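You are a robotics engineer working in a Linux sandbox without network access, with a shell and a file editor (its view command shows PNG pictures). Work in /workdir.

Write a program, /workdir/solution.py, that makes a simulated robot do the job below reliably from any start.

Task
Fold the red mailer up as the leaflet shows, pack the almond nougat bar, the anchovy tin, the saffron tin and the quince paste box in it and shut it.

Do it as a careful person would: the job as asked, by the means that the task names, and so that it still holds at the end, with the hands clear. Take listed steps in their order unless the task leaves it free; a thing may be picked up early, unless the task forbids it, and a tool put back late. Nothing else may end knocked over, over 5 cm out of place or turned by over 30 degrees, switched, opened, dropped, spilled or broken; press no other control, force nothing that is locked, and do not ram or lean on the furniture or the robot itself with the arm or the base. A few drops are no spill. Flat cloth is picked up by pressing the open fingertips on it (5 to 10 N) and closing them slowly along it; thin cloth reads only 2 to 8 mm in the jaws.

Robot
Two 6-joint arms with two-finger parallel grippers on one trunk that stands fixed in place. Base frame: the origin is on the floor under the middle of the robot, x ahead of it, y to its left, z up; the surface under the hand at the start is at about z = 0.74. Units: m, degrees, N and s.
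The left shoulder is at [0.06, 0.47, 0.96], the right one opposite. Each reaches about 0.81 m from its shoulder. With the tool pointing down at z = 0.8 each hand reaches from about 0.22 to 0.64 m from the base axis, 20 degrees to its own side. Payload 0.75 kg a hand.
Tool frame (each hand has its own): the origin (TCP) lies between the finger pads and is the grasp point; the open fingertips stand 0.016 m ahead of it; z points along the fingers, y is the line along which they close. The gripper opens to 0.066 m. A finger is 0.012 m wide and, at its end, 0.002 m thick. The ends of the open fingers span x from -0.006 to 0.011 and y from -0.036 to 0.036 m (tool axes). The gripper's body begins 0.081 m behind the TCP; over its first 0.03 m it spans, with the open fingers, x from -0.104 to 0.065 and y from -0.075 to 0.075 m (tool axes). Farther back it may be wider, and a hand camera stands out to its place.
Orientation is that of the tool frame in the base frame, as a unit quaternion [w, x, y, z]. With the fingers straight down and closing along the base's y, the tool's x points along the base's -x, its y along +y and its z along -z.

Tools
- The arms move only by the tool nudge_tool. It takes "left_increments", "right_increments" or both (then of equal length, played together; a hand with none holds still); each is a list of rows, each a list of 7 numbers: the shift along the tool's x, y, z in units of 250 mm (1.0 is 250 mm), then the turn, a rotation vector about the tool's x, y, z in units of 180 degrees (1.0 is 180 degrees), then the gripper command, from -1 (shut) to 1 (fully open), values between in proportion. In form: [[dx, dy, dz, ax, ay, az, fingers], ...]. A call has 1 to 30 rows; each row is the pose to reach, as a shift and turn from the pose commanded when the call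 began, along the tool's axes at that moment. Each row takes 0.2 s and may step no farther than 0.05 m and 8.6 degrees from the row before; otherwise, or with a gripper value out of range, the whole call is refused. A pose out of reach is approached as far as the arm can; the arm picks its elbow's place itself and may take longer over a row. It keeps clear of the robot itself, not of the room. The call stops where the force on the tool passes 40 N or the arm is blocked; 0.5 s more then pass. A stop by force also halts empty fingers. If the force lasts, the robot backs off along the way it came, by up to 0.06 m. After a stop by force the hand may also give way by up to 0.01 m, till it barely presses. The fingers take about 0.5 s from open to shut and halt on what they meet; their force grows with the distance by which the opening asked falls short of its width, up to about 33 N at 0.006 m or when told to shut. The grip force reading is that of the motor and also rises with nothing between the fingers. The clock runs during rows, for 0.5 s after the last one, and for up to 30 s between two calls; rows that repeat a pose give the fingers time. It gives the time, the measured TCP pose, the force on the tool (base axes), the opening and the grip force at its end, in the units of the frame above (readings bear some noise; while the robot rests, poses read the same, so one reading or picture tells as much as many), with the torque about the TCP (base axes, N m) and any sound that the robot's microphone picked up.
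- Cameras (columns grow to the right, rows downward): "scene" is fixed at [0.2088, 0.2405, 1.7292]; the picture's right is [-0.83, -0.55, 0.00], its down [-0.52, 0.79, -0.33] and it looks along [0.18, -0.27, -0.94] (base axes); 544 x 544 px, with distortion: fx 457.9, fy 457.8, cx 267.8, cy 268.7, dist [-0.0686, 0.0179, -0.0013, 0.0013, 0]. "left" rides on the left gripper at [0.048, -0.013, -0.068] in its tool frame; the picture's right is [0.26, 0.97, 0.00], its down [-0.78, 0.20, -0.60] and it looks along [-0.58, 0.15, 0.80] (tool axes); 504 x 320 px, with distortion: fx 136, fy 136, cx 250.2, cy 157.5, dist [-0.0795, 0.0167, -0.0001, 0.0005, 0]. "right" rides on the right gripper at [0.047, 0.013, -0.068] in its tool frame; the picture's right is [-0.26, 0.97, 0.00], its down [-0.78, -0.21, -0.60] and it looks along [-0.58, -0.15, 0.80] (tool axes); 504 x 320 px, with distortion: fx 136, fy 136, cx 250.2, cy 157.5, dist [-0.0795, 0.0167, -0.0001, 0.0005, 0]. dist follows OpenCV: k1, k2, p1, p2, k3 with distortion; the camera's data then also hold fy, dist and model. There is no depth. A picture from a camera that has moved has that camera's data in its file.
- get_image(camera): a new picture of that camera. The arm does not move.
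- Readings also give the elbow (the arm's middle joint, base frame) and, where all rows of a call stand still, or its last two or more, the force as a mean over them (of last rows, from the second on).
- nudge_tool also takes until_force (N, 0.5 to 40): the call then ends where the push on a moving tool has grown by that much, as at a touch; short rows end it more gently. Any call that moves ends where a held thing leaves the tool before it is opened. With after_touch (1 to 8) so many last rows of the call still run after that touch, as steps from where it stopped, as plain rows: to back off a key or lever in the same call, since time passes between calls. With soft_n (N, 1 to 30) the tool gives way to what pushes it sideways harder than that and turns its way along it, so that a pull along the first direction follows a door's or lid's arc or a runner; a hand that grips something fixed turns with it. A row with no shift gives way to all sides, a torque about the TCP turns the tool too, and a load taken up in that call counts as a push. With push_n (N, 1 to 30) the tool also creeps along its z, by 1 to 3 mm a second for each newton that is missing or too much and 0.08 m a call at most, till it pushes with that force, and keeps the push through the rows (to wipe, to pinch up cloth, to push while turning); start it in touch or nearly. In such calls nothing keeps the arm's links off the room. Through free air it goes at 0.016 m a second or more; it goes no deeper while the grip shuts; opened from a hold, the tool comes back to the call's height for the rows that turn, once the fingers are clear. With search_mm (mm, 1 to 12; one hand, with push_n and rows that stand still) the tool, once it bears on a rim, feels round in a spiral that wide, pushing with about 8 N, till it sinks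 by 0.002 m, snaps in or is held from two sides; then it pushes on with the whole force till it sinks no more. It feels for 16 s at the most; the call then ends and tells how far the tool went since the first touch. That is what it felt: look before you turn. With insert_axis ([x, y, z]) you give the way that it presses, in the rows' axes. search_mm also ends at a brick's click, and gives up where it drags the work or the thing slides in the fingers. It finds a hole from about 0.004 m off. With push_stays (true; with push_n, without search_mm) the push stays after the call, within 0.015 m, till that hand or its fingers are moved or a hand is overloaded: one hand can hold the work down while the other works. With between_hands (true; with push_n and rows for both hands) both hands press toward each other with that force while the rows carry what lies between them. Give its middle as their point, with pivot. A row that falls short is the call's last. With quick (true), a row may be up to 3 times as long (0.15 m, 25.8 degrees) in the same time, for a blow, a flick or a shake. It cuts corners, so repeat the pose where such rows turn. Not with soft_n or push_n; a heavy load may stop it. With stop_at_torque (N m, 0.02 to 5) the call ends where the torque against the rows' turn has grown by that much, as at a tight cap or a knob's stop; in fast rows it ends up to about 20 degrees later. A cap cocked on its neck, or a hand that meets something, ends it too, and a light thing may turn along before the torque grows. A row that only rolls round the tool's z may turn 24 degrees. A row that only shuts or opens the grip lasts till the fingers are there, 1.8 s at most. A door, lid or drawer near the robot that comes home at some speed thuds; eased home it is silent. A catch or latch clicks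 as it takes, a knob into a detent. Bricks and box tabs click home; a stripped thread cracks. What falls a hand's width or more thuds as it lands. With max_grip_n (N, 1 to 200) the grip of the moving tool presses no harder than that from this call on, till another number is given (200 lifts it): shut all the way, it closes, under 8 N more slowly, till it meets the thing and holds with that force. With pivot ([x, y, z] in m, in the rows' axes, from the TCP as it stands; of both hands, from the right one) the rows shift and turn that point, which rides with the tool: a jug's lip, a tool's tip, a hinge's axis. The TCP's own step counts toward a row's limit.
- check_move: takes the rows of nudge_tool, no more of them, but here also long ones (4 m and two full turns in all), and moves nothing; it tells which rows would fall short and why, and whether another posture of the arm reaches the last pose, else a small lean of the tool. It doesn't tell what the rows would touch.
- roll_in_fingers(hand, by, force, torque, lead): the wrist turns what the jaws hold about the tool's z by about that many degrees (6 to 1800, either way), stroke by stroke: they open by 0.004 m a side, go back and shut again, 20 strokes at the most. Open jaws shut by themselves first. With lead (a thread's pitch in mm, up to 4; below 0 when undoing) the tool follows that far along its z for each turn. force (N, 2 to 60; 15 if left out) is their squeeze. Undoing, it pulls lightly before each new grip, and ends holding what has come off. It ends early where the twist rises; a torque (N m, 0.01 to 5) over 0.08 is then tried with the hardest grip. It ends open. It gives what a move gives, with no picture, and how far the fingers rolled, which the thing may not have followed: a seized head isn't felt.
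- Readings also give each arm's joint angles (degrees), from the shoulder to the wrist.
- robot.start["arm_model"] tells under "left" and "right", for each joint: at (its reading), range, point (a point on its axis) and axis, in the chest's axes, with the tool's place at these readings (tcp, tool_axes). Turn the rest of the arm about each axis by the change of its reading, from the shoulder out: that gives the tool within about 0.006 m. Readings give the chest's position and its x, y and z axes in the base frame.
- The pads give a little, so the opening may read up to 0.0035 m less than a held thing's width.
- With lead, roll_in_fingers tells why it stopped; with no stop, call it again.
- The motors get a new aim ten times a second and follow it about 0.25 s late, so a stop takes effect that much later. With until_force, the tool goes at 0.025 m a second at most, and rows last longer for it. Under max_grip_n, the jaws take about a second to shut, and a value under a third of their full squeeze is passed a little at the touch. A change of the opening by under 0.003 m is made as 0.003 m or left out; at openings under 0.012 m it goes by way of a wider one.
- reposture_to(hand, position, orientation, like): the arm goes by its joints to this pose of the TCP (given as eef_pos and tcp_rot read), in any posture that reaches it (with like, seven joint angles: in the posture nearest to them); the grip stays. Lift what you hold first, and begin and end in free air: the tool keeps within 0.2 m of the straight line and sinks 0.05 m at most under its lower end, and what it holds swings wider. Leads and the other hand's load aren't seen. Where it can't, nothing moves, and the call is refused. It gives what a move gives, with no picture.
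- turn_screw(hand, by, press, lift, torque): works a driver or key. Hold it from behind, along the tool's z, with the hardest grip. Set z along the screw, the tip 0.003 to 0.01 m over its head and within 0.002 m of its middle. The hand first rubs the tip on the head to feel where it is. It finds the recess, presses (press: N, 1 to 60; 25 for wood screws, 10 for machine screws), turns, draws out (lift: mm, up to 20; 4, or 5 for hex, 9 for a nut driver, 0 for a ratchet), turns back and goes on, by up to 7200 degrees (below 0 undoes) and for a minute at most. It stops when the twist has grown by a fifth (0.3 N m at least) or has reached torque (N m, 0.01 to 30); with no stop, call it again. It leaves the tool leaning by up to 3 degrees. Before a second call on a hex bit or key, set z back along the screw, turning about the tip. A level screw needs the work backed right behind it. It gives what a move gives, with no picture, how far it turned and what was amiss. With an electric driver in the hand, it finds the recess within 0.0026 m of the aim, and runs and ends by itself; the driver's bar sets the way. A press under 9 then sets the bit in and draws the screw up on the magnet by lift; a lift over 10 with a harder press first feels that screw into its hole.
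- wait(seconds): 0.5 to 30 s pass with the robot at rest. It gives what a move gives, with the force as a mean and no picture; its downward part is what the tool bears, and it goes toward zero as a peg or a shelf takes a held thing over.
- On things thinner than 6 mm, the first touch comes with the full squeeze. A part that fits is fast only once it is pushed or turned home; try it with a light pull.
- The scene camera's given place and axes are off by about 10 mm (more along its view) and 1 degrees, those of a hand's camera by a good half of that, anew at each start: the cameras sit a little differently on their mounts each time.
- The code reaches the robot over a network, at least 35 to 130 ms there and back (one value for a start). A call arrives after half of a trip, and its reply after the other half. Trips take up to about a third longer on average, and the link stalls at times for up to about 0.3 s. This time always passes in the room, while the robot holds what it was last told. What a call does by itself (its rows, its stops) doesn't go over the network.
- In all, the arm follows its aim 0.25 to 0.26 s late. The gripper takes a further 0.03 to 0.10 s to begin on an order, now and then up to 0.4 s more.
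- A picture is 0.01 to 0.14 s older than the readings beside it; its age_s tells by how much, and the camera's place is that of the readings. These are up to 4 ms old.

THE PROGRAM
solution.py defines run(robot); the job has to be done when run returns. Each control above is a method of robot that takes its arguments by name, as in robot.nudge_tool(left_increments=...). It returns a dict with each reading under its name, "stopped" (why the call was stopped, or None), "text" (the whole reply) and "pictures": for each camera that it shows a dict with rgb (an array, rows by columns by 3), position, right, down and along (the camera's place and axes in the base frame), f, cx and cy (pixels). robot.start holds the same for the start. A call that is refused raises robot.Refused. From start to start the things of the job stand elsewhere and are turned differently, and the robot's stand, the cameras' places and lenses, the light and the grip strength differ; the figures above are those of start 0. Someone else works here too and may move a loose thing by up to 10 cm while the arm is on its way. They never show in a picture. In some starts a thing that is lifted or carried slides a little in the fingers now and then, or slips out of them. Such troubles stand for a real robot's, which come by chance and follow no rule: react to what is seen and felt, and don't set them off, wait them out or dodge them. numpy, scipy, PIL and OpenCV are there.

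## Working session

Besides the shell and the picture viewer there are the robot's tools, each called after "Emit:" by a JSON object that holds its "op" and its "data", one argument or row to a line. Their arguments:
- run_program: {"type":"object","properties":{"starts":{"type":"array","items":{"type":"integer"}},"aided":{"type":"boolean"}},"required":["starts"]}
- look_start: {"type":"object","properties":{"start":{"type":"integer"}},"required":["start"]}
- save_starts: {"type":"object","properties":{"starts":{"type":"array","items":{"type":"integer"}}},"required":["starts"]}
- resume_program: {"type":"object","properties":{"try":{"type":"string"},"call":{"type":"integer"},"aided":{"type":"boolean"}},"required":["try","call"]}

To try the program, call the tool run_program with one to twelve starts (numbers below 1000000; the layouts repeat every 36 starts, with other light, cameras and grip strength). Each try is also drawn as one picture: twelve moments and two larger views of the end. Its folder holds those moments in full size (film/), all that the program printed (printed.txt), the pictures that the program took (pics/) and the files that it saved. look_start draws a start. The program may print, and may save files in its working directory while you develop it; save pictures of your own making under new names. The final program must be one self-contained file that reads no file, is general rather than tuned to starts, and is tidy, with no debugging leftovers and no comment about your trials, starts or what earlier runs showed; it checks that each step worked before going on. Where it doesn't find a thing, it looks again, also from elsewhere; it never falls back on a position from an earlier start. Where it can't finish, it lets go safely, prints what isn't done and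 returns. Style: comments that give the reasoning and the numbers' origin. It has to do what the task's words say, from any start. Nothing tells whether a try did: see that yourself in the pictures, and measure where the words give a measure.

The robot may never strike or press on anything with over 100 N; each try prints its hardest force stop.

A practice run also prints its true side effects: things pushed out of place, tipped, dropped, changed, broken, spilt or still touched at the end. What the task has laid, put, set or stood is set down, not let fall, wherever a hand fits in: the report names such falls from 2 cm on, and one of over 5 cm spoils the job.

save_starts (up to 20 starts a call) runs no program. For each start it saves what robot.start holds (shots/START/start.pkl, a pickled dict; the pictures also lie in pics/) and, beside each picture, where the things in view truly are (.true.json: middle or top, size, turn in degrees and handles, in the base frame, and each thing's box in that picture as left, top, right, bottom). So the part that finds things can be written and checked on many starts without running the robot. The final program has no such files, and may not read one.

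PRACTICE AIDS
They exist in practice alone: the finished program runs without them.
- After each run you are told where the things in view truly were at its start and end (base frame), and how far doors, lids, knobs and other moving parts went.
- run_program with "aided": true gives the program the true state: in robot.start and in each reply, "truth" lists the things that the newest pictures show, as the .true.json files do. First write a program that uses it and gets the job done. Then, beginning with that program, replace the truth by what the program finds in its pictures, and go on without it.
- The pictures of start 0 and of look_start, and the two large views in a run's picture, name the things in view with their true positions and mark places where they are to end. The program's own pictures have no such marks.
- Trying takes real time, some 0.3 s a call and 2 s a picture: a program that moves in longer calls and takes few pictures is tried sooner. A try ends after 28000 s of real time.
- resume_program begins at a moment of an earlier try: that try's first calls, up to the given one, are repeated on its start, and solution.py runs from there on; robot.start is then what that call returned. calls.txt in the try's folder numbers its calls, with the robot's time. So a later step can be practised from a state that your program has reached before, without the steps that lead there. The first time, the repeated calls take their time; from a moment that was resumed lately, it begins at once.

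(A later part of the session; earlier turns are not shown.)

```bash
cd /workdir; cat p/00_head.py p/10_math.py p/20_arm.py p/30_move.py p/40_mailer.py
```

```text
"""Fold the red mailer, pack the four treats in it and shut it.

The arms are soft and read some degrees wrong, so both are first calibrated on the flat blank.
The left hand then folds while the right one holds the mailer down; the mailer is turned round
for its second side, because the tray is in the way on the right. The right hand packs.
A model of the mailer is fitted to new pictures after every step, and the next step is always
the first one that this model shows to be undone."""
import copy
import re
from contextlib import suppress

import cv2
import numpy as np
from scipy import ndimage

TABLE = 0.74        # height of the table top (m), from the task sheet
CARD = 0.0026       # thickness of the mailer's board
MM = 0.001
X, Y, Z = np.eye(3)


class Failed(Exception):
    """A step that could not be made to work."""


def vec(*parts):
    return np.array(parts, float)


def unit(v):
    return np.asarray(v, float) / np.linalg.norm(v)


def rotation(v):
    """Matrix of a rotation vector (radians)."""
    return cv2.Rodrigues(np.asarray(v, float))[0]


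def rotvec(R):
    return cv2.Rodrigues(np.ascontiguousarray(R))[0].ravel()


def about(axis, degrees):
    return rotation(unit(axis) * np.radians(degrees))


def squared_up(R):
    """The rotation nearest to a matrix of rounded readings."""
    u, _, v = np.linalg.svd(R)
    return u @ v


def from_quat(q):
    w, v = q[0], np.asarray(q[1:], float)
    return rotation(unit(v) * 2 * np.arctan2(np.linalg.norm(v), w))


def to_quat(R):
    v = rotvec(R)
    half = np.linalg.norm(v) / 2
    return [float(np.cos(half)), *map(float, unit(v) * np.sin(half))]


def tool_frame(fingers, closing):
    """Tool orientation from the way the fingers point and (roughly) the line they close along."""
    z = unit(fingers)
    y = unit(closing - z * (z @ closing))
    return np.column_stack([np.cross(y, z), y, z])


def cosd(a):
    return np.cos(np.radians(a))


def sind(a):
    return np.sin(np.radians(a))


# ---------------------------------------------------------------- arms

JOINTS = [0, 1, 3, 4, 5, 6]     # the readings list a seventh joint that never turns
TIP = vec(0.0025, 0, 0.016)     # middle of the shut fingertips, tool axes
STIFFNESS = vec(50, 230, 200, 70, 37, 10)   # N m per radian, estimated from how far the joints give


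class Arm:
    """Kinematics of one arm, and the errors of its readings.

    `errors` holds the 6 joints' zero offsets, the shift (3) and tilt (2) of the arm's foot,
    and the shift (3) and turn (3) of the hand camera on its mount."""

    def __init__(self, start, name):
        model, chest = start["arm_model"][name], np.array(start["chest position"])
        self.name = name
        self.zero = np.radians(np.array(model["at"])[JOINTS])
        self.limits = np.radians(np.array(model["range"])[JOINTS])
        self.points = np.array(model["point"])[JOINTS] + chest
        self.axes = np.array([unit(model["axis"][i]) for i in JOINTS])
        self.tcp = np.array(model["tcp"]) + chest
        self.tool = squared_up(np.array(model["tool_axes"]).T)
        self.shoulder = self.points[1]
        self.errors = np.zeros(17)
        self.aim = self.joints(start)       # the readings that the arm is meant to have
        self.way = np.zeros(6)              # which way each joint last turned, -1 to 1
        self.commanded = self.read(start)   # the pose that nudge_tool's rows start from
        self.in_step = False                # whether that is known exactly
        self.fingers = 1.0
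        (p, R), view = self.commanded, View(start["pictures"][name])
        self.mount = R.T @ (view.eye - p), R.T @ view.R

    def read(self, reply):
        return np.array(reply[self.name + "_eef_pos"]), from_quat(reply[self.name + "_tcp_rot"])

    def chain(self, q):
        """TCP position and orientation, and a point and the axis of each joint."""
        R, t, points, axes = np.eye(3), np.zeros(3), [], []
        for point, axis, angle in zip(self.points, self.axes, q - self.zero):
            points.append(R @ point + t)
            axes.append(R @ axis)
            R = R @ rotation(axis * angle)
            t = points[-1] - R @ point
        return R @ self.tcp + t, R @ self.tool, np.array(points), np.array(axes)

    def solve(self, p, R, q):
        """Joint angles near q that give this pose, or None."""
        for _ in range(80):
            at, turned, points, axes = self.chain(q)
            miss = np.r_[p - at, 0.3 * rotvec(R @ turned.T)]
            if np.linalg.norm(miss) < 2e-5:
                return q
            J = np.vstack([np.cross(axes, at - points).T, 0.3 * axes.T])
            step = J.T @ np.linalg.solve(J @ J.T + 1e-6 * np.eye(6), miss)
            q = q + step * min(1, 0.3 / np.abs(step).max())
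        return None

    def joints(self, reply):
        """Joint angles, refined by the TCP reading, which has more digits."""
        q = np.radians(np.array(reply[self.name + "_joint angles"])[JOINTS])
        refined = self.solve(*self.read(reply), q)
        return q if refined is None else refined

    def pose(self, q, errors=None):
        """True TCP pose at these joint readings."""
        e = self.errors if errors is None else errors
        (p, R), tilt = self.chain(q + e[:6])[:2], rotation(vec(*e[9:11], 0))
        return self.points[0] + tilt @ (p - self.points[0]) + e[6:9], tilt @ R

    def camera(self, q, errors=None):
        """True place and axes of the hand camera at these joint readings."""
        e = self.errors if errors is None else errors
        p, R = self.pose(q, e)
        return p + R @ (self.mount[0] + e[11:14]), R @ rotation(e[14:]) @ self.mount[1]

    def reach(self, p, R, q):
        """Joint readings near q at which the TCP truly has this pose, or None."""
        e, untilt = self.errors, rotation(-vec(*self.errors[9:11], 0))
        q = self.solve(self.points[0] + untilt @ (p - e[6:9] - self.points[0]), untilt @ R, q + e[:6])
        if q is None:
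            return None
        q = q - e[:6]
        return q if ((q > self.limits[:, 0] + 0.03) & (q < self.limits[:, 1] - 0.02)).all() else None

    def command(self, q, way):
        """What to ask of the joints so that they come to rest at q, turning that way.

        They trail by their friction, which grows with the load, and droop under the links'
        weight. The figures are a fit to readings of free moves."""
        p, R, points, axes = self.chain(q)
        links = ((points[1] + points[2]) / 2, 7.8, 1), ((points[2] + points[4]) / 2, 10.8, 2), (p - 0.12 * R[:, 2], 9.8, 5)
        load = np.array([sum(-weight * np.cross(axes[i], middle - points[i])[2] for middle, weight, last in links if i <= last)
                         for i in range(6)])
        friction = vec(0.26, 0.09, 0.31, 0.12, 0.08, 0.31) + vec(0, 0.07, 0.02, 0, 0.1, 0) * np.abs(load)
        return q + np.radians(way * friction - vec(0, 0.13, 0.12, 0.5, 0.4, 0) * load)

    def pressing(self, p, R, force, point=TIP):
        """The pose to aim for so that the soft joints press with this force (N) at the pose given."""
        if not np.any(force):
            return p, R
        q = self.reach(p, R, self.aim)
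        if q is None:
            raise Failed(f"the {self.name} hand can't reach {p.round(3)}")
        at, turned, points, axes = self.chain(q)
        return self.pose(q + np.cross(axes, at + turned @ point - points) @ force / STIFFNESS)

    def posture(self, p, R, flipped=False):
        """Joint readings for this true pose with the elbow up, or None.

        Flipped, the forearm is rolled over, which shifts the wrist's range of roll by half a turn."""
        wrist = p - 0.2 * R[:, 2] - self.shoulder
        q = np.radians(vec(0, 20, 90, 0, 60, 0))
        _, seed, points, axes = self.chain(q)
        ahead, rolls = points[4] - self.shoulder, np.sign(axes[5] @ seed[:, 2])
        q[0] = axes[0, 2] * (np.arctan2(wrist[1], wrist[0]) - np.arctan2(ahead[1], ahead[0]))
        turn = self.chain(q)[1].T @ R
        q[5] = rolls * np.arctan2(turn[1, 0] - turn[0, 1], turn[0, 0] + turn[1, 1])
        q = self.solve(p, R, q)
        if q is None:
            return None
        if q[4] > 0 if flipped else q[4] < 0 and np.cos(q[3]) < 0:
            q = q * vec(1, 1, 1, 1, -1, 1) + vec(0, 0, 0, np.pi, 0, np.pi)
        return self.reach(p, R, (q + np.pi) % (2 * np.pi) - np.pi)

    def within_reach(self, p, R):
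        """Whether a pose leaves shoulder and wrist some travel and the elbow bent: stretched out, the force reads far too high."""
        q = self.posture(p, R)
        return q is not None and q[1] < self.limits[1, 1] - 0.045 and q[2] > 0.5 and abs(q[5]) < 2.9

    def natural(self, p, tilt, roll=0.0, lean=0.0):
        """Orientation with the fingers tilted away from the shoulder, as reaches farthest."""
        out = unit((p - self.shoulder) * vec(1, 1, 0))
        side = np.cross(Z, out)
        return about(out, lean) @ tool_frame(out * sind(tilt) - Z * cosd(tilt), side) @ about(Z, roll)


class Mover:
    """Moves the hands through true poses, making up for the errors of the readings and for
    the joints' friction."""

    def __init__(self, robot):
        self.robot, self.reply = robot, robot.start
        self.left, self.right = Arm(robot.start, "left"), Arm(robot.start, "right")
        self.heard = ""         # the sounds picked up so far
        self.carrying = None    # the hand that has an item in it, and that item

    def where(self, arm):
        """True TCP pose, from the last readings."""
        return arm.pose(arm.joints(self.reply))

    def take_over(self, arm, q):
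        """Have the robot go by its joints to these angles, which also makes the commanded pose known."""
        p, R = arm.chain(arm.command(q, 0))[:2]
        self.reply = self.robot.reposture_to(hand=arm.name, position=[float(v) for v in p], orientation=to_quat(R),
                                             like=[float(v) for v in np.insert(np.degrees(q), 2, 0)])
        arm.aim, arm.way, arm.commanded, arm.in_step = q, np.zeros(6), (p, R), True

    def go(self, arm, path, step=0.04, turn=7.5, hold=1, **options):
        """Play way points (position, orientation, fingers; None keeps) in rows of `step` m and `turn` degrees at most."""
        (p, R), fingers, q, way, rows = arm.pose(arm.aim), arm.fingers, arm.aim, arm.way, []
        for point in path:
            to, turned, fingers = (old if new is None else new for old, new in zip((p, R, fingers), point))
            swing = rotvec(R.T @ turned)
            count = int(np.ceil(max(0.5, np.linalg.norm(to - p) / step, np.degrees(np.linalg.norm(swing)) / turn)))
            for part in np.arange(1, count + 1) / count:
                new = arm.reach(p + (to - p) * part, R @ rotation(swing * part), q)
                if new is None:
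                    raise Failed(f"the {arm.name} hand can't reach {to.round(3)}")
                way = np.clip(way + (new - q) / np.radians(0.08), -1, 1)
                # With the wrist nearly straight, a small turn of the tool is a large one of the forearm.
                pieces = 1 + int(np.abs(new - q).max() / np.radians(12))
                rows += [(arm.command(q + (new - q) * (i + 1) / pieces, way), fingers) for i in range(pieces)]
                q = new
            p, R = to, turned
        arm.aim, arm.way = q, way
        self.play({arm: rows + rows[-1:] * hold}, **options)

    def travel(self, goals, flipped=False):
        """Turn the joints evenly to a pose for each hand: for long ways through free air."""
        ends = {}
        for arm, (p, R, fingers) in goals.items():
            q = arm.posture(p, R, flipped)
            if q is None:
                raise Failed(f"the {arm.name} hand can't reach {p.round(3)}")
            if q[4] * arm.aim[4] < 0:
                self.turn_wrist_over(arm, q)
            ends[arm] = q, arm.fingers if fingers is None else fingers
        self.swing(ends)
        for arm in goals:
            if not arm.in_step:
                with suppress(self.robot.Refused):
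                    self.take_over(arm, arm.aim)

    def turn_wrist_over(self, arm, q):
        """Rows can't lead through a straight wrist, so that is left to the robot."""
        try:
            self.take_over(arm, q)
        except self.robot.Refused:
            # It refuses where the tool would swing wide. So the wrist is all but straightened first, high up.
            high = lambda q: vec(q[0], -0.3, 1.9, q[3], 0.2 * np.sign(q[4]), q[5])
            self.swing({arm: (high(arm.aim), arm.fingers)})
            self.take_over(arm, high(q))

    def swing(self, ends):
        """Turn the joints evenly to these angles; each hand also has a command for its fingers."""
        count = 1 + int(max((np.abs(q - arm.aim) / np.radians(vec(5, 5, 6, 7, 7, 7.5))).max() for arm, (q, _) in ends.items()))
        rows = {}
        for arm, (q, fingers) in ends.items():
            arm.way = np.clip(arm.way + (q - arm.aim) / np.radians(0.08), -1, 1)
            rows[arm] = [(arm.command(arm.aim + (q - arm.aim) * min(1, i / count), arm.way), fingers)
                         for i in range(1, count + 2)]
            arm.aim = q
        self.play(rows)

    def play(self, rows, **options):
        """Send rows of (joint command, fingers) in as many calls as nudge_tool's limits ask for."""
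        poses = {arm: [(*arm.chain(q)[:2], fingers) for q, fingers in part] for arm, part in rows.items()}
        while any(poses.values()):
            poses = self.split_up(poses)
            # A row's turn is a rotation vector from the call's start, so it has to stay under 180 degrees.
            count = min(30, *map(len, poses.values()))
            while any(np.trace(arm.commanded[1].T @ R) < -0.85 for arm in poses for _, R, _ in poses[arm][:count]):
                count -= 1
            increments = {}
            for arm in poses:
                p0, R0 = arm.commanded
                increments[arm.name + "_increments"] = [
                    [float(v) for v in (*R0.T @ (p - p0) / 0.25, *rotvec(R0.T @ R) / np.pi, fingers)]
                    for p, R, fingers in poses[arm][:count]]
                arm.commanded, arm.fingers = poses[arm][count - 1][:2], poses[arm][count - 1][2]
            self.reply = self.robot.nudge_tool(**increments, **options)
            self.heard += self.reply.get("heard", "")
            stopped = self.reply["stopped"] or ""
            if stopped or "out of reach" in self.reply["text"]:
                # The robot now holds the poses at which it stopped. The readings give those only to within
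                # 2 degrees, which would make a centimetre farther on.
                for arm in (self.left, self.right) if stopped else poses:
                    arm.commanded, arm.in_step = arm.read(self.reply), False
                # Card that slides on between the fingers is reported as lost, too. That is no reason to stop.
                row = re.search(r"row (\d+)", stopped)
                if not row or "left the tool" not in stopped or self.carrying:
                    for arm in rows:
                        arm.aim, arm.way = arm.joints(self.reply), np.zeros(6)
                    raise Failed(stopped or "a pose was out of reach")
                count = min(max(1, min(int(row[1]), count) - 1), max(map(len, poses.values())) - 1)
                # A hand that was pressing has to take that up again.
                length = max(map(len, poses.values()))
                for arm in {self.left, self.right} - set(poses):
                    poses[arm] = [(*arm.chain(arm.command(arm.aim, arm.way))[:2], arm.fingers)] * length
            poses = {arm: part[count:] for arm, part in poses.items()}

    @staticmethod
    def split_up(poses):
        """Put in further rows where a step is longer than the 0.05 m and 8.6 degrees allowed."""
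        out, last = {arm: [] for arm in poses}, {arm: arm.commanded for arm in poses}
        for row in zip(*poses.values()):
            new = dict(zip(poses, row))
            swing = {arm: rotvec(last[arm][1].T @ new[arm][1]) for arm in poses}
            count = 1 + int(max(max(np.linalg.norm(new[arm][0] - last[arm][0]) / 0.049,
                                    np.degrees(np.linalg.norm(swing[arm])) / 8.5) for arm in poses))
            for arm in poses:
                p, R = last[arm][:2]
                out[arm] += [(p + (new[arm][0] - p) * part, R @ rotation(swing[arm] * part), new[arm][2])
                             for part in np.arange(1, count + 1) / count]
            last = new
        return out


# ---------------------------------------------------------------- the mailer's shape
# Mailer axes: origin under the middle of its floor, x toward the lid, y left, z up.
# Outlines and creases are in mm, measured on the flat blank.

def mirrored(half):
    return half + [(x, -y) for x, y in half[::-1]]


def blank():
    """name: (parent, a point of the crease, direction from the crease into the panel, outline)"""
    panels = {
        "floor": (None, (0, 0), (1, 0), mirrored([(-59, 94.9), (-59, 98.3), (59, 98.3), (59, 94.9)])),
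        "front": ("floor", (-59, 0), (-1, 0), mirrored([(-106.5, 3), (-109, 7.5), (-113, 10), (-116.2, 10.5),
                                                        (-116.2, 94.9), (-59, 94.9)])),
        "back": ("floor", (59, 0), (1, 0), mirrored([(59, 94.9), (116.2, 94.9), (117, 87.1)])),
        "lid": ("back", (117, 0), (1, 0), mirrored([(117, 87.1), (231, 87.1), (231.6, 81.7)])),
        "tuck": ("lid", (231.6, 0), (1, 0), mirrored([(231.6, 81.7), (265, 81.7), (272, 80.3), (277.5, 76.5),
                                                      (281.4, 70.6), (282.8, 63.7)])),
    }
    ear = [(61, 94.9), (61, 146), (65, 149.7), (97.8, 149.7), (111, 126), (114, 94.9)]
    wing = [(119, 87.1), (124.5, 102.5), (135.3, 115.7), (150.5, 127), (167.4, 135.8), (207, 135.8), (223, 87.1)]
    for side, s in (("left", 1), ("right", -1)):
        for name, parent, crease, outline in (
                ("front ear", "front", 94.9, [(-x, y) for x, y in ear]),
                ("back ear", "back", 94.9, ear),
                ("wing", "lid", 87.1, wing),
                ("outer", "floor", 98.3, [(-59, 98.3), (-59, 156.3), (59, 156.3), (59, 98.3)]),
                ("rim", side + " outer", 156.3, [(-55.5, 156.3), (-55.3, 163), (55.3, 163), (55.5, 156.3)]),
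                ("inner", side + " rim", 163, [(-55.3, 163), (-53.6, 218.7), (53.6, 218.7), (55.3, 163)])):
            panels[f"{side} {name}"] = parent, (0, s * crease), (0, s), [(x, s * y) for x, y in outline]
    return panels


PANELS = blank()
NAMES = list(PANELS)
GRID, GRID_ORIGIN = 0.25, vec(-125, -230)   # mm: cell and corner of the map of the blank


def panel_map():
    """Which panel (its number + 1) lies at each cell of the flat blank."""
    cells = np.zeros((1680, 1840), np.uint8)
    fill = lambda outline, value: cv2.fillPoly(
        cells, [np.round((np.array(outline) - GRID_ORIGIN)[:, ::-1] / GRID * 16).astype(np.int32)], value, shift=4)
    for i, name in enumerate(NAMES):
        fill(PANELS[name][3], i + 1)
    for sx in (1, -1):
        for sy in (1, -1):      # the slots that the tabs click into
            fill([(sx * x, sy * y) for x, y in ((18.5, 88.9), (18.5, 93.7), (43, 93.7), (43, 88.9))], 0)
    return cells


PANEL_MAP = panel_map()


def panel_at(flat):
    cell = np.round((flat[..., :2] / MM - GRID_ORIGIN) / GRID).clip(0, vec(*PANEL_MAP.shape) - 1).astype(int)
    return PANEL_MAP[cell[..., 0], cell[..., 1]].astype(int) - 1


def edge_samples():
    """Points every 4 mm along the panels' outlines, their directions, and their panels."""
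    points, directions, owners = [], [], []
    for i, name in enumerate(NAMES):
        outline = np.array([(x, y, 0) for x, y in PANELS[name][3]]) * MM
        for a, b in zip(outline, np.roll(outline, -1, 0)):
            count = int(np.linalg.norm(b - a) / (4 * MM))
            for part in (np.arange(count) + 0.5) / max(count, 1):
                point = a + (b - a) * part
                beside = panel_at(point + np.outer([1, -1], np.cross(unit(b - a), Z)) * 0.6 * MM)
                if beside.max() == i or beside.min() < 0:   # a crease is sampled once only
                    points.append(point)
                    directions.append(unit(b - a))
                    owners.append(i)
    return np.array(points), np.array(directions), np.array(owners)


EDGE_POINTS, EDGE_DIRECTIONS, EDGE_OWNERS = edge_samples()
CORNERS = np.array([(x, y, 0) for name in NAMES for x, y in PANELS[name][3]]) * MM
CORNER_OWNERS = np.array([i for i, name in enumerate(NAMES) for _ in PANELS[name][3]])
CORNER_STARTS = np.flatnonzero(np.diff(CORNER_OWNERS, prepend=-1))


def carries(crease, panel):
    return panel is not None and (panel == crease or carries(crease, PANELS[panel][0]))


CARRIES = np.array([[carries(crease, panel) for crease in NAMES] for panel in NAMES])


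def lit(up):
    """How light a face is whose normal has this upward part: light comes from above."""
    return np.clip(1.2 * up, 0, 1)


class Mailer:
    """Where the mailer lies and how far each crease is folded (degrees, 0 is flat)."""

    def __init__(self, x, y, yaw):
        self.place = vec(x, y, yaw)
        self.folds = dict.fromkeys(NAMES[1:], 0.0)

    def copy(self, **folds):
        other = Mailer(*self.place)
        other.folds = {**self.folds, **folds}
        return other

    @property
    def axes(self):
        return about(Z, self.place[2])

    def point(self, x, y, z):
        """Base-frame position of a point given in mailer axes (mm)."""
        return vec(*self.place[:2], TABLE) + self.axes @ vec(x, y, z) * MM

    def frames(self):
        """For each panel: rotation and shift from the flat blank to the base frame, and its crease."""
        out = {"floor": (self.axes, self.point(0, 0, CARD / MM / 2), self.point(0, 0, 0), Z)}
        for name in NAMES[1:]:
            parent, on, into, _ = PANELS[name]
            R, t = out[parent][:2]
            on, axis = vec(*on, 0) * MM, vec(into[1], -into[0], 0)
            turned = R @ rotation(axis * np.radians(self.folds[name]))
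            out[name] = turned, t + R @ on - turned @ on, t + R @ on, R @ axis
        return [np.array(part) for part in zip(*out.values())]

    def corners(self):
        turns, shifts = self.frames()[:2]
        return np.einsum("nij,nj->ni", turns[CORNER_OWNERS], CORNERS) + shifts[CORNER_OWNERS]

    def on_panel(self, name, flat, R):
        """Base-frame position and orientation of a pose given on the flat blank (mm)."""
        turn, shift = (part[NAMES.index(name)] for part in self.frames()[:2])
        return turn @ vec(*flat) * MM + shift, turn @ R

    def touches(self, points, margin=0.004):
        """Whether any of the points is this near to a panel."""
        for i, (R, t) in enumerate(zip(*self.frames()[:2])):
            flat = (points - t) @ R
            if (panel_at(flat[np.abs(flat[:, 2]) < margin]) == i).any():
                return True
        return False

    def cast(self, eye, rays):
        """What rays meet: 1 for a red face, 0 for a brown cut edge or nothing; how light it is; and how far off."""
        red, light, depth = np.zeros(rays.shape[:-1]), np.ones(rays.shape[:-1]), np.full(rays.shape[:-1], np.inf)
        for i, (R, t) in enumerate(zip(*self.frames()[:2])):
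            start, along = (eye - t) @ R, rays @ R
            slope = np.where(np.abs(along[..., 2]) < 1e-6, 1e-6, along[..., 2])
            fars = [(level * np.sign(start[2]) * CARD / 2 - start[2]) / slope for level in (-1, 0, 1)]
            panels = [panel_at(start + along * far[..., None]) for far in fars]
            # A ray that misses the near face but enters the board has met a crease or a cut edge.
            for far, panel, slack in zip(fars, panels, (0, 0, 0.5 * MM)):
                hit = (panel == i) & (far > 0) & (far < depth + slack)
                red[hit], depth[hit] = panels[2][hit] >= 0, far[hit]
                light[hit] = np.where(red[hit], lit(R[2, 2] * np.sign(start[2])), 1)
        return red, light, depth
```

```bash
cd /workdir; cat p/55_items.py p/80_pack.py
```

```text
# ---------------------------------------------------------------- seeing the items

# Length, width and height (mm), measured on the things. Longest first: that is the order of the search.
SIZES = {"tray": (290, 190, 13), "almond nougat bar": (135, 46, 17), "anchovy tin": (100, 46, 17),
         "quince paste box": (64, 46, 17), "saffron tin": (52, 36, 16)}
TRAY_FLOOR, TRAY_RIM = TABLE + 0.004, 0.006     # height of its floor, width of its rim


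class Thing:
    """A flat box: the middle of its underside, and the way its length points (degrees)."""

    def __init__(self, name, foot, yaw, score=0.0):
        self.name, self.foot, self.yaw, self.score = name, np.array(foot, float), yaw, score
        self.size = vec(*SIZES[name]) * MM

    def shifted(self, shift, turn=0.0):
        return Thing(self.name, self.foot + shift, self.yaw + turn, self.score)

    def underside(self, part=0.75):
        """A grid over that part of its length and width. Reversed, it is mirrored in the middle."""
        grid = np.stack(np.meshgrid(np.linspace(-1, 1, 25), np.linspace(-1, 1, 9), [0]), -1).reshape(-1, 3)
        return self.foot + grid * self.size * part / 2 @ about(Z, self.yaw).T

    def distance(self, points):
        """How far points lie outside its outline, seen from above; below 0 inside."""
        out = np.abs((points - self.foot) @ about(Z, self.yaw))[..., :2] - self.size[:2] / 2
        return np.linalg.norm(np.maximum(out, 0), axis=-1) + np.minimum(out.max(-1), 0)

    def outline(self):
        """Points along its four sides, short of the rounded corners, and the sides' outward directions."""
        points, normals = [], []
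        for turn in range(4):
            axes, (ahead, along) = about(Z, self.yaw + 90 * turn), np.roll(self.size[:2], turn) / 2
            points.append(self.foot + axes[:, 0] * ahead + np.outer(np.linspace(-0.8, 0.8, 12) * along, axes[:, 1]))
            normals.append(axes[:, 0])
        return np.array(points), np.array(normals)


def likeness(name, rgb):
    """Where a picture has this thing's colour. Glare turns any of them white."""
    hue, strength, bright = np.moveaxis(cv2.cvtColor(rgb.astype(np.float32) / 255, cv2.COLOR_RGB2HSV), -1, 0)
    if name == "tray":
        return ((strength < 0.3) & (bright < 0.8) | (bright < 0.2)).astype(np.float32)
    hues, strengths, least = {"almond nougat bar": ((22, 75), (0.05, 0.5), 0.4), "anchovy tin": ((190, 240), (0.22, 1), 0.2),
                              "quince paste box": ((18, 52), (0.4, 1), 0.45), "saffron tin": ((245, 325), (0.2, 1), 0.15)}[name]
    own = (hue > hues[0]) & (hue < hues[1]) & (strength >= strengths[0]) & (strength <= strengths[1]) & (bright > least)
    return np.maximum(own, 0.45 * ((strength < 0.4) & (bright > 0.8))).astype(np.float32)


def search_plane(name, views, middle, half, taken=()):
    """The likeliest place of a thing lying level within `half` (m) of `middle`.

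    The pictures are laid flat on the plane of its top. A place scores by the colour edges along
    all four sides and by the colour between them. `taken` lists things that it can't overlap."""
    size, cell = vec(*SIZES[name]) * MM, 0.004 if name == "tray" else 0.002
    count = int((half + size[0] / 2) / cell) + 6
    span = np.arange(-count, count + 1) * cell
    plane = middle + np.stack([*np.meshgrid(span, span), np.full((len(span),) * 2, size[2])], -1)
    layers = []
    for view in views:
        pixels = view.project(plane).astype(np.float32)
        flat = lambda image: cv2.remap(image, pixels[..., 0], pixels[..., 1], cv2.INTER_LINEAR)
        seen = flat(view.free) * ((plane - view.eye) @ view.R[:, 2] > 0.02)
        lab = cv2.GaussianBlur(flat(view.lab), (0, 0), 0.7)
        layers.append((seen, np.gradient(lab, axis=1), np.gradient(lab, axis=0), flat(likeness(name, view.rgb))))
    # What no picture shows counts as neither for nor against.
    merged = lambda maps: ((sum(layer[0] * part for layer, part in zip(layers, maps)) + 0.02)
                           / (sum(layer[0] for layer in layers) + 0.05)).astype(np.float32)
    colour = merged([layer[3] for layer in layers])
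    for thing in taken:
        colour[thing.distance(plane) < -0.002] = -1
    allowed = (np.abs(plane - middle)[..., :2].max(-1) <= half).astype(np.float32)
    tensors = [((gx * gx).sum(-1), (gx * gy).sum(-1), (gy * gy).sum(-1)) for _, gx, gy, _ in layers]
    length, width = np.round(size[:2] / cell / 2).astype(int)
    wide, best = int(1.42 * count), Thing(name, middle, 0)
    for yaw in range(0, 180, 4):
        c, s = cosd(yaw), sind(yaw)
        steps = [np.sqrt(np.abs(xx * c * c + 2 * xy * c * s + yy * s * s)) - np.sqrt(np.abs(xx * s * s - 2 * xy * c * s + yy * c * c))
                 for xx, xy, yy in tensors]
        back = np.array([[c, -s, count - wide * (c - s)], [s, c, count - wide * (s + c)]])
        turned = lambda image: cv2.warpAffine(image, back, (2 * wide + 1,) * 2, flags=cv2.INTER_LINEAR | cv2.WARP_INVERSE_MAP)
        ends, sides = (turned(merged([np.clip(sign * step / 7, 0, 1) for step in steps])) for sign in (1, -1))
        ends = cv2.dilate(cv2.blur(ends, (1, int(1.7 * width) | 1)), np.ones((1, 3)))
        sides = cv2.dilate(cv2.blur(sides, (int(1.7 * length) | 1, 1)), np.ones((3, 1)))
        four = np.array([np.roll(ends, length, 1), np.roll(ends, -length, 1), np.roll(sides, width, 0), np.roll(sides, -width, 0)])
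        inside = cv2.blur(turned(colour), (2 * length - 1, 2 * width - 1))
        score = (2 * four.mean(0) + four.min(0)) / 3 * np.clip(inside / 0.5, 0, 1) * turned(allowed)
        row, column = np.unravel_index(score.argmax(), score.shape)
        if score[row, column] > best.score:
            best = Thing(name, middle + about(Z, yaw) @ vec(column - wide, row - wide, 0) * cell, yaw, float(score[row, column]))
    return best


def refine(thing, view):
    """Shift and turn a thing's model till its silhouette lies on the sharpest colour edges of one picture."""
    def contrast(x):
        points, normals = thing.shifted(vec(*x[:2], 0), x[2]).outline()
        total = 0.0
        for side, normal in zip(points, normals):
            # A side that faces the camera has an edge at its foot as well as at its top.
            facing = (view.eye - side[0]) @ normal > 0
            for height, weight in ((0, 0.6), (thing.size[2], 0.4)) if facing else ((thing.size[2], 1),):
                pixels = view.project(side + Z * height)
                across = unit((pixels[-1] - pixels[0])[::-1] * vec(1, -1))
                step = np.linalg.norm([view.sample(layer, pixels + across) - view.sample(layer, pixels - across)
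                                       for layer in view.lab_layers], axis=0)
                total += weight * np.mean(view.sample(view.free, pixels) * step / (step + 20))
        return total

    moves = np.diag([MM, MM, 60 * MM / thing.size[0]])
    moves[:2, :2] = about(Z, thing.yaw)[:2, :2].T * MM
    x, best = np.zeros(3), 0.0
    for spread in (5, 3, 1):
        for move in moves:
            best, x = max(((contrast(x + move * step), x + move * step) for step in np.linspace(-spread, spread, 11)), key=lambda pair: pair[0])
    return thing.shifted(vec(*x[:2], 0), x[2])


# ---------------------------------------------------------------- packing
# The fingers thicken so fast that they only fit in over the middle of the box, so the items are
# stacked there: three layers of 17 mm under a lid 55 mm above the floor.

# name: its place in the stack (mm to the left of the middle, layer)
STACK = {"almond nougat bar": (0, 0), "anchovy tin": (0, 1), "saffron tin": (-34, 2), "quince paste box": (35, 2)}
BAR_LAST = {"anchovy tin": (0, 0), "saffron tin": (-34, 1), "quince paste box": (35, 1), "almond nougat bar": (0, 2)}
GRIP = 12   # N: enough for the heaviest item, and easy on the cartons
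PLATFORM = 0.187, 0.85      # m: the robot lets no part of a hand be both behind this x and under this z


def hand_points(opening):
    """Points over a hand's fingers, the rail that they run on and its cameras (tool axes)."""
    def block(*ranges):
        return np.stack(np.meshgrid(*[np.linspace(a, b, 2 + int((b - a) / 7)) for a, b in ranges]), -1).reshape(-1, 3) * MM

    parts = [block((-27, 27), (-78, 78), (-100, -73)), block((25, 67), (-27, 27), (-95, -64)), block((-106, -55), (-27, 27), (-135, -79))]
    for z in range(16, -70, -6):
        grown = min(1, (16 - z) / 55)
        finger = block((-2.5 - 23.5 * grown, 7.5 + 22.5 * grown), (0, 2 + 26 * grown), (z, z)) + Y * opening / 2
        parts += [finger, finger * vec(1, -1, 1)]
    return np.vstack(parts)


class Packer(Folder):
    """Finds the items and stacks them in the mailer."""

    def __init__(self, robot):
        super().__init__(robot)
        self.things = {}        # the tray, and the items that are known to lie somewhere
        self.stack = STACK
        self.laid = set()       # the items that have left the fingers inside the mailer
        self.packed = set()     # those of them that are to stay as they lie
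        self.trail = []         # the way points by which the item in a hand has come

    def look_over_table(self, wanted):
        """Find the tray and the unpacked items; from further places until the wanted one is among them. Tells whether it is."""
        arm = self.right
        self.let_up()
        for heading in (35, 55, 15):
            views = []
            for radius in (0.27, 0.41, 0.53):
                p = vec(*(arm.shoulder + about(Z, heading) @ X * radius)[:2], TABLE + 0.25)
                self.travel({arm: (*self.reachable(arm, p, 0), 1)})
                views.append(self.view(arm))
            self.park(arm)
            found = []
            for name in SIZES:
                if name in self.packed:
                    continue
                thing, least = search_plane(name, views, vec(0.42, -0.14, TABLE), 0.32, found), 0.5 if name == "tray" else 0.62
                if name == wanted and thing.score < least:      # it may have fallen on another item
                    thing = search_plane(name, views, vec(0.42, -0.14, TABLE + 0.018), 0.32)
                if thing.score >= least and not self.in_mailer(thing):
                    self.things[name] = self.grounded(thing)
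                    found += [thing] * (name != "tray")
            if wanted in self.things:
                return True
        return False

    def ground(self, points, name, rim=True):
        """The height of what is under these points: table, tray, or an item other than the named one."""
        heights = np.full(points.shape[:-1], TABLE)
        for other in self.things.values():
            outside, top = other.distance(points), min(other.foot[2], TRAY_FLOOR) + other.size[2]
            if other.name == "tray":
                top = np.where(rim & (outside > -TRAY_RIM), top, TRAY_FLOOR)
            heights = np.maximum(heights, top * (outside < 0) * (other.name != name))
        return heights

    def grounded(self, thing):
        """The thing with its foot at the height of what it lies on; one that has fallen may be propped up at one end."""
        if thing.name != "tray" and not self.in_mailer(thing):
            heights = self.ground(thing.underside(), thing.name)
            thing.foot[2] = (heights + heights[::-1]).max() / 2
        return thing

    def in_mailer(self, thing):
        return (np.abs((thing.foot - self.mailer.point(0, 0, 0)) @ self.mailer.axes)[:2] < (0.059, 0.098)).all()

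    def spot(self, name):
        """The item as it is to lie in the mailer."""
        y, layer = self.stack[name]
        return Thing(name, self.mailer.point(-1, y, CARD / MM + 17 * layer), self.mailer.place[2] + 90)

    def beside(self, name):
        """The item on the table, in line with the stack and well clear of the right wall."""
        return Thing(name, self.mailer.point(-8, -190, 0), self.mailer.place[2] + 90)

    @staticmethod
    def over(thing, grasp, height=0.0, fingers=None):
        """Way point for a tool pose that is given in a thing's axes (y along its length), raised by `height`."""
        axes = about(Z, thing.yaw - 90)
        return thing.foot + axes @ grasp[0] + Z * height, axes @ grasp[1], fingers

    def fits(self, p, R, opening):
        """Whether a hand at this pose is clear of the mailer and of the robot's own platform."""
        points = p + hand_points(opening) @ R.T
        return not self.mailer.touches(points) and not (points[:, ::2] < PLATFORM).all(1).any()

    def serves(self, arm, thing, grasp, opening, heights=(0, 0.08)):
        poses = [self.over(thing, grasp, height)[:2] for height in heights]
        return all(arm.within_reach(*pose) for pose in poses) and all(self.fits(*pose, opening) for pose in poses)

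    def on_the_way(self, thing, goal):
        """The item at places between where it lies and its goal; it enters the mailer over the right wall."""
        end = self.beside(thing.name) if self.in_mailer(goal) and not self.in_mailer(thing) else goal
        return [Thing(thing.name, thing.foot + (end.foot - thing.foot) * part, thing.yaw + (end.yaw - thing.yaw) * part)
                for part in np.linspace(0, 1, 9)]

    def plan_grasp(self, arm, thing, goal):
        """A grip across the item's width that serves both where it lies and at its goal, or None.

        Of the item's two headings, `thing` is left with the one that the grip is meant for."""
        s, opening = SIDES[arm.name], thing.size[1] + 0.006
        turn = (thing.yaw - goal.yaw + 90) % 180 - 90
        for tilt, lean in sorted(((tilt, lean) for tilt in range(0, 41, 4) for lean in (0, -4, 4, -8, 8)),
                                 key=lambda pair: pair[0] + 4 * abs(pair[1])):
            # The gripper's narrow side is the lower one, and the lowest corner of a fingertip is 5 mm up.
            R = about(Y, lean) @ tool_frame(-Y * s * sind(tilt) - Z * cosd(tilt), X * s)
            grasp = Z * MM * (5 + 5 * sind(tilt) + 23 * abs(sind(lean))) - R @ TIP, R
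            if not self.serves(arm, goal, grasp, opening - 0.004, (0, TABLE + 0.08 - goal.foot[2])):
                continue
            for way in (turn, turn - 180 * np.sign(turn)):
                thing.yaw = goal.yaw + way
                if self.serves(arm, thing, grasp, opening) and all(arm.within_reach(*self.over(place, grasp, 0.04)[:2])
                                                                   for place in self.on_the_way(thing, goal)):
                    return grasp
        return None

    def plan(self, thing):
        """The hand, grip and goal for an item, or None. Where the tray keeps the mailer out of the
        right hand's reach, that hand sets the item down beside it, and the left one packs it."""
        tips = thing.foot + about(Z, thing.yaw + 90) @ X * np.outer([1, -1], thing.size[1] / 2 + vec(0.004, 0.01)).reshape(-1, 1)
        if not self.in_mailer(thing) and self.ground(tips, thing.name, rim=False).max() > thing.foot[2] + 0.009:
            return None     # a fingertip would land on its neighbour
        options = [(self.right, self.spot)]
        if self.mailer.place[1] > 0.2:
            options = [(self.left, self.spot), (self.right, self.beside)]
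        for arm, goal in options:
            if grasp := self.plan_grasp(arm, thing, goal(thing.name)):
                return arm, grasp, goal
        return None

    def approach(self, arm, name, grasp, opening):
        """Come down over an item, and find it afresh on the way: it may have been moved."""
        thing = self.things[name]
        self.park(self.left if arm is self.right else self.right)
        if arm is self.left:    # it keeps in front of the open lid
            self.travel({arm: self.over(self.spot(name), grasp, 0.11)})
            self.go(arm, [self.over(self.beside(name), grasp, 0.12)], hold=0)
        self.travel({arm: self.over(thing, grasp, 0.1, jaws(opening))})
        for heights, half, least in (((0.08,), 0.04, 0.65), ((0.045, 0.03), 0.012, 0.42)):
            self.go(arm, [self.over(thing, grasp, height) for height in heights])
            view = self.view(arm)
            seen = search_plane(name, [view], thing.foot, half)
            turn = (seen.yaw - thing.yaw + 90) % 180 - 90
            if seen.score < least:
                del self.things[name]
                raise Failed(f"the {name} isn't where it was")
            seen.yaw = thing.yaw + turn
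            # Close up the fingers hide much of its outline, so there it is only checked.
            if half > 0.02:
                thing = self.things[name] = self.grounded(refine(seen, view))
            if abs(turn) > 15 or np.linalg.norm((seen.foot - thing.foot)[:2]) > 0.007:
                self.things[name] = self.grounded(seen)
                raise Failed(f"the {name} has moved")
        return thing

    def way_out(self, thing):
        """A shift over free ground that takes an item 2 cm beyond where it can first be gripped."""
        tray = self.things["tray"]
        inward = unit((tray.foot - thing.foot) * vec(1, 1, 0))
        for turn in (0, 30, -30, 60, -60, 90, -90, 135, -135, 180):
            way = about(Z, turn) @ inward
            for length in np.arange(0.04, 0.13, 0.01):
                end = thing.shifted(way * length)
                under = end.underside(1.1)
                # Off the tray it keeps behind the mailer's front wall, where there is sure to be table.
                off_limits = tray.distance(end.foot) > 0 and end.foot[0] < self.mailer.place[0] - 0.02
                if off_limits or self.mailer.touches(under + Z * 0.01, 0.015):
                    break
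                if self.ground(under, thing.name).max() <= min(thing.foot[2], TRAY_FLOOR) \
                        and self.plan(self.grounded(thing.shifted(way * (length - 0.02)))):
                    return way * length
        return inward * 0.08

    def slide(self, name):
        """Slide an item that can't be gripped where it lies, with both fingertips pressed on its top."""
        arm, thing = self.right, self.things[name]
        opening = min(OPEN, thing.size[0] - 0.016)
        # The fingertips stand in line with its length, and the hand tilts about that line, narrow side down.
        for tilt, half_turn in ((tilt, half_turn) for tilt in range(0, 56, 5) for half_turn in (0, 180)):
            R = about(Z, half_turn) @ tool_frame(X * sind(tilt) - Z * cosd(tilt), Y)
            grasp = Z * thing.size[2] - R @ (TIP + X * 0.004 * (tilt > 0)), R
            if self.serves(arm, thing, grasp, opening, (-0.012, 0.08)):
                break
        thing = self.approach(arm, name, grasp, opening)
        shift = self.way_out(thing)
        places = [self.grounded(thing.shifted(shift * part)) for part in np.linspace(0, 1, 6)]
        self.press(arm, *self.over(thing, grasp)[:2], -Z * 6.5)
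        self.go(arm, [(*arm.pressing(*self.over(place, grasp)[:2], unit(shift) * 2 - Z * 6.5), None) for place in places], step=0.008)
        self.things[name] = places[-1]
        self.go(arm, [self.over(places[-1], grasp, 0.01), self.over(places[-1], grasp, 0.08)], step=0.015, hold=0)

    def holds(self, arm, thing):
        """Whether the jaws are as wide as the item; the pads give by up to 3.5 mm."""
        return -0.005 < self.reply[arm.name + "_grip_width"] - thing.size[1] < 0.004

    def check_grip(self, arm, thing):
        if not self.holds(arm, thing):
            raise Failed(f"the {thing.name} isn't in the fingers")

    def find_in_mailer(self, arm, name, grasp):
        """Look for an item from above its spot. It is to be set right if the next one couldn't lie on or beside it."""
        spot, end = self.spot(name), np.sign(self.stack[name][0])
        self.go(arm, [self.over(spot, grasp, TABLE + 0.085 - spot.foot[2])], step=0.012)
        views = [self.view(arm)]
        seen = search_plane(name, views, spot.foot, 0.01)
        if seen.score < 0.65:
            seen = search_plane(name, views, spot.foot, 0.05)
        self.go(arm, [(arm.pose(arm.aim)[0] + self.mailer.axes @ Y * SIDES[arm.name] * 0.19, None, None)], hold=0)
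        x, y, _ = (seen.foot - spot.foot) @ self.mailer.axes / MM
        astray = abs(x) > 14 or (y * end < -7 if end else abs(y) > 12) or abs(sind(seen.yaw - spot.yaw)) > 0.35
        if seen.score > 0.55 and astray and self.tries < 6 and self.plan(seen):
            self.things[name] = seen
        elif seen.score > 0.55:
            self.packed.add(name)

    def pack(self, name):
        """One move toward having this item in the mailer."""
        self.let_up()
        if name not in self.things and not self.look_over_table(name):
            if name not in self.laid:
                raise Failed(f"the {name} wasn't found")
            return self.packed.add(name)    # it isn't outside, so it has toppled over in the mailer
        if not (plan := self.plan(self.things[name])):
            if self.stack == STACK and not self.laid:     # in the full tray there is no room to slide the bar
                self.stack = BAR_LAST
                return
            return self.slide(name)
        arm, grasp, goal = plan
        width = self.things[name].size[1]
        thing = self.approach(arm, name, grasp, width + (0.008 if self.in_mailer(self.things[name]) else 0.015))
        self.go(arm, [self.over(thing, grasp)], step=0.007)
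        del self.things[name]
        self.go(arm, [(None, None, -1)], hold=3, max_grip_n=GRIP)
        self.check_grip(arm, thing)
        self.carrying, self.trail = (arm, thing), [self.over(thing, grasp)]
        try:
            self.carry(arm, thing, grasp, goal)
            self.go(arm, [self.over(goal(name), grasp, 0.012)], step=0.015, hold=0)
            self.go(arm, [self.over(goal(name), grasp, -0.0015)], step=0.004)
        except Failed:
            # One that slips out over the mailer is looked for there first.
            if self.holds(arm, thing) or not self.in_mailer(Thing(name, self.where(arm)[0], 0)):
                raise
        self.carrying = None
        self.go(arm, [(None, None, jaws(width + 0.006))], hold=3, max_grip_n=200)
        if self.in_mailer(goal(name)):
            self.laid.add(name)
            self.find_in_mailer(arm, name, grasp)
        else:
            self.go(arm, [self.over(goal(name), grasp, 0.02), self.over(goal(name), grasp, 0.12)], step=0.015, hold=0)
            self.things[name] = goal(name)

    def carry(self, arm, thing, grasp, goal):
        """Take the item to above its goal, as low as is free, so that it wouldn't fall far."""
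        name, way = thing.name, self.on_the_way(thing, goal(thing.name))
        level = lambda place, height: self.over(place, grasp, TABLE + height - place.foot[2])
        low = next((height for height in (0.036, 0.06) if height > thing.foot[2] - TABLE + 0.01
                    and all(self.fits(*level(place, height)[:2], thing.size[1] + 0.02) for place in way)
                    and not any(self.mailer.touches(place.outline()[0].reshape(-1, 3) * vec(1, 1, 0) + Z * (TABLE + height), 0.015)
                                for place in way)), 0.076)

        def onward(*points, **options):
            self.go(arm, list(points), **options)
            self.trail += points
            self.check_grip(arm, thing)

        onward(level(thing, low), step=0.015, hold=0)
        onward(*(level(place, low) for place in way[4::4]), step=0.025)
        if self.in_mailer(goal(name)):
            onward(level(way[-1], 0.076), step=0.02)
            self.look([arm, None], moved=0.003)
            onward(level(goal(name), 0.076), step=0.02)

    def put_back(self):
        """Take an item that is still in the fingers back the way it came, and set it down."""
        arm, thing = self.carrying
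        if self.holds(arm, thing):
            p, R, _ = self.trail[0]
            self.go(arm, self.trail[:0:-1] + [(p + Z * 0.012, R, None)], step=0.02, hold=0)
            self.go(arm, [(p, R, None)], step=0.004)
        self.carrying = None
```

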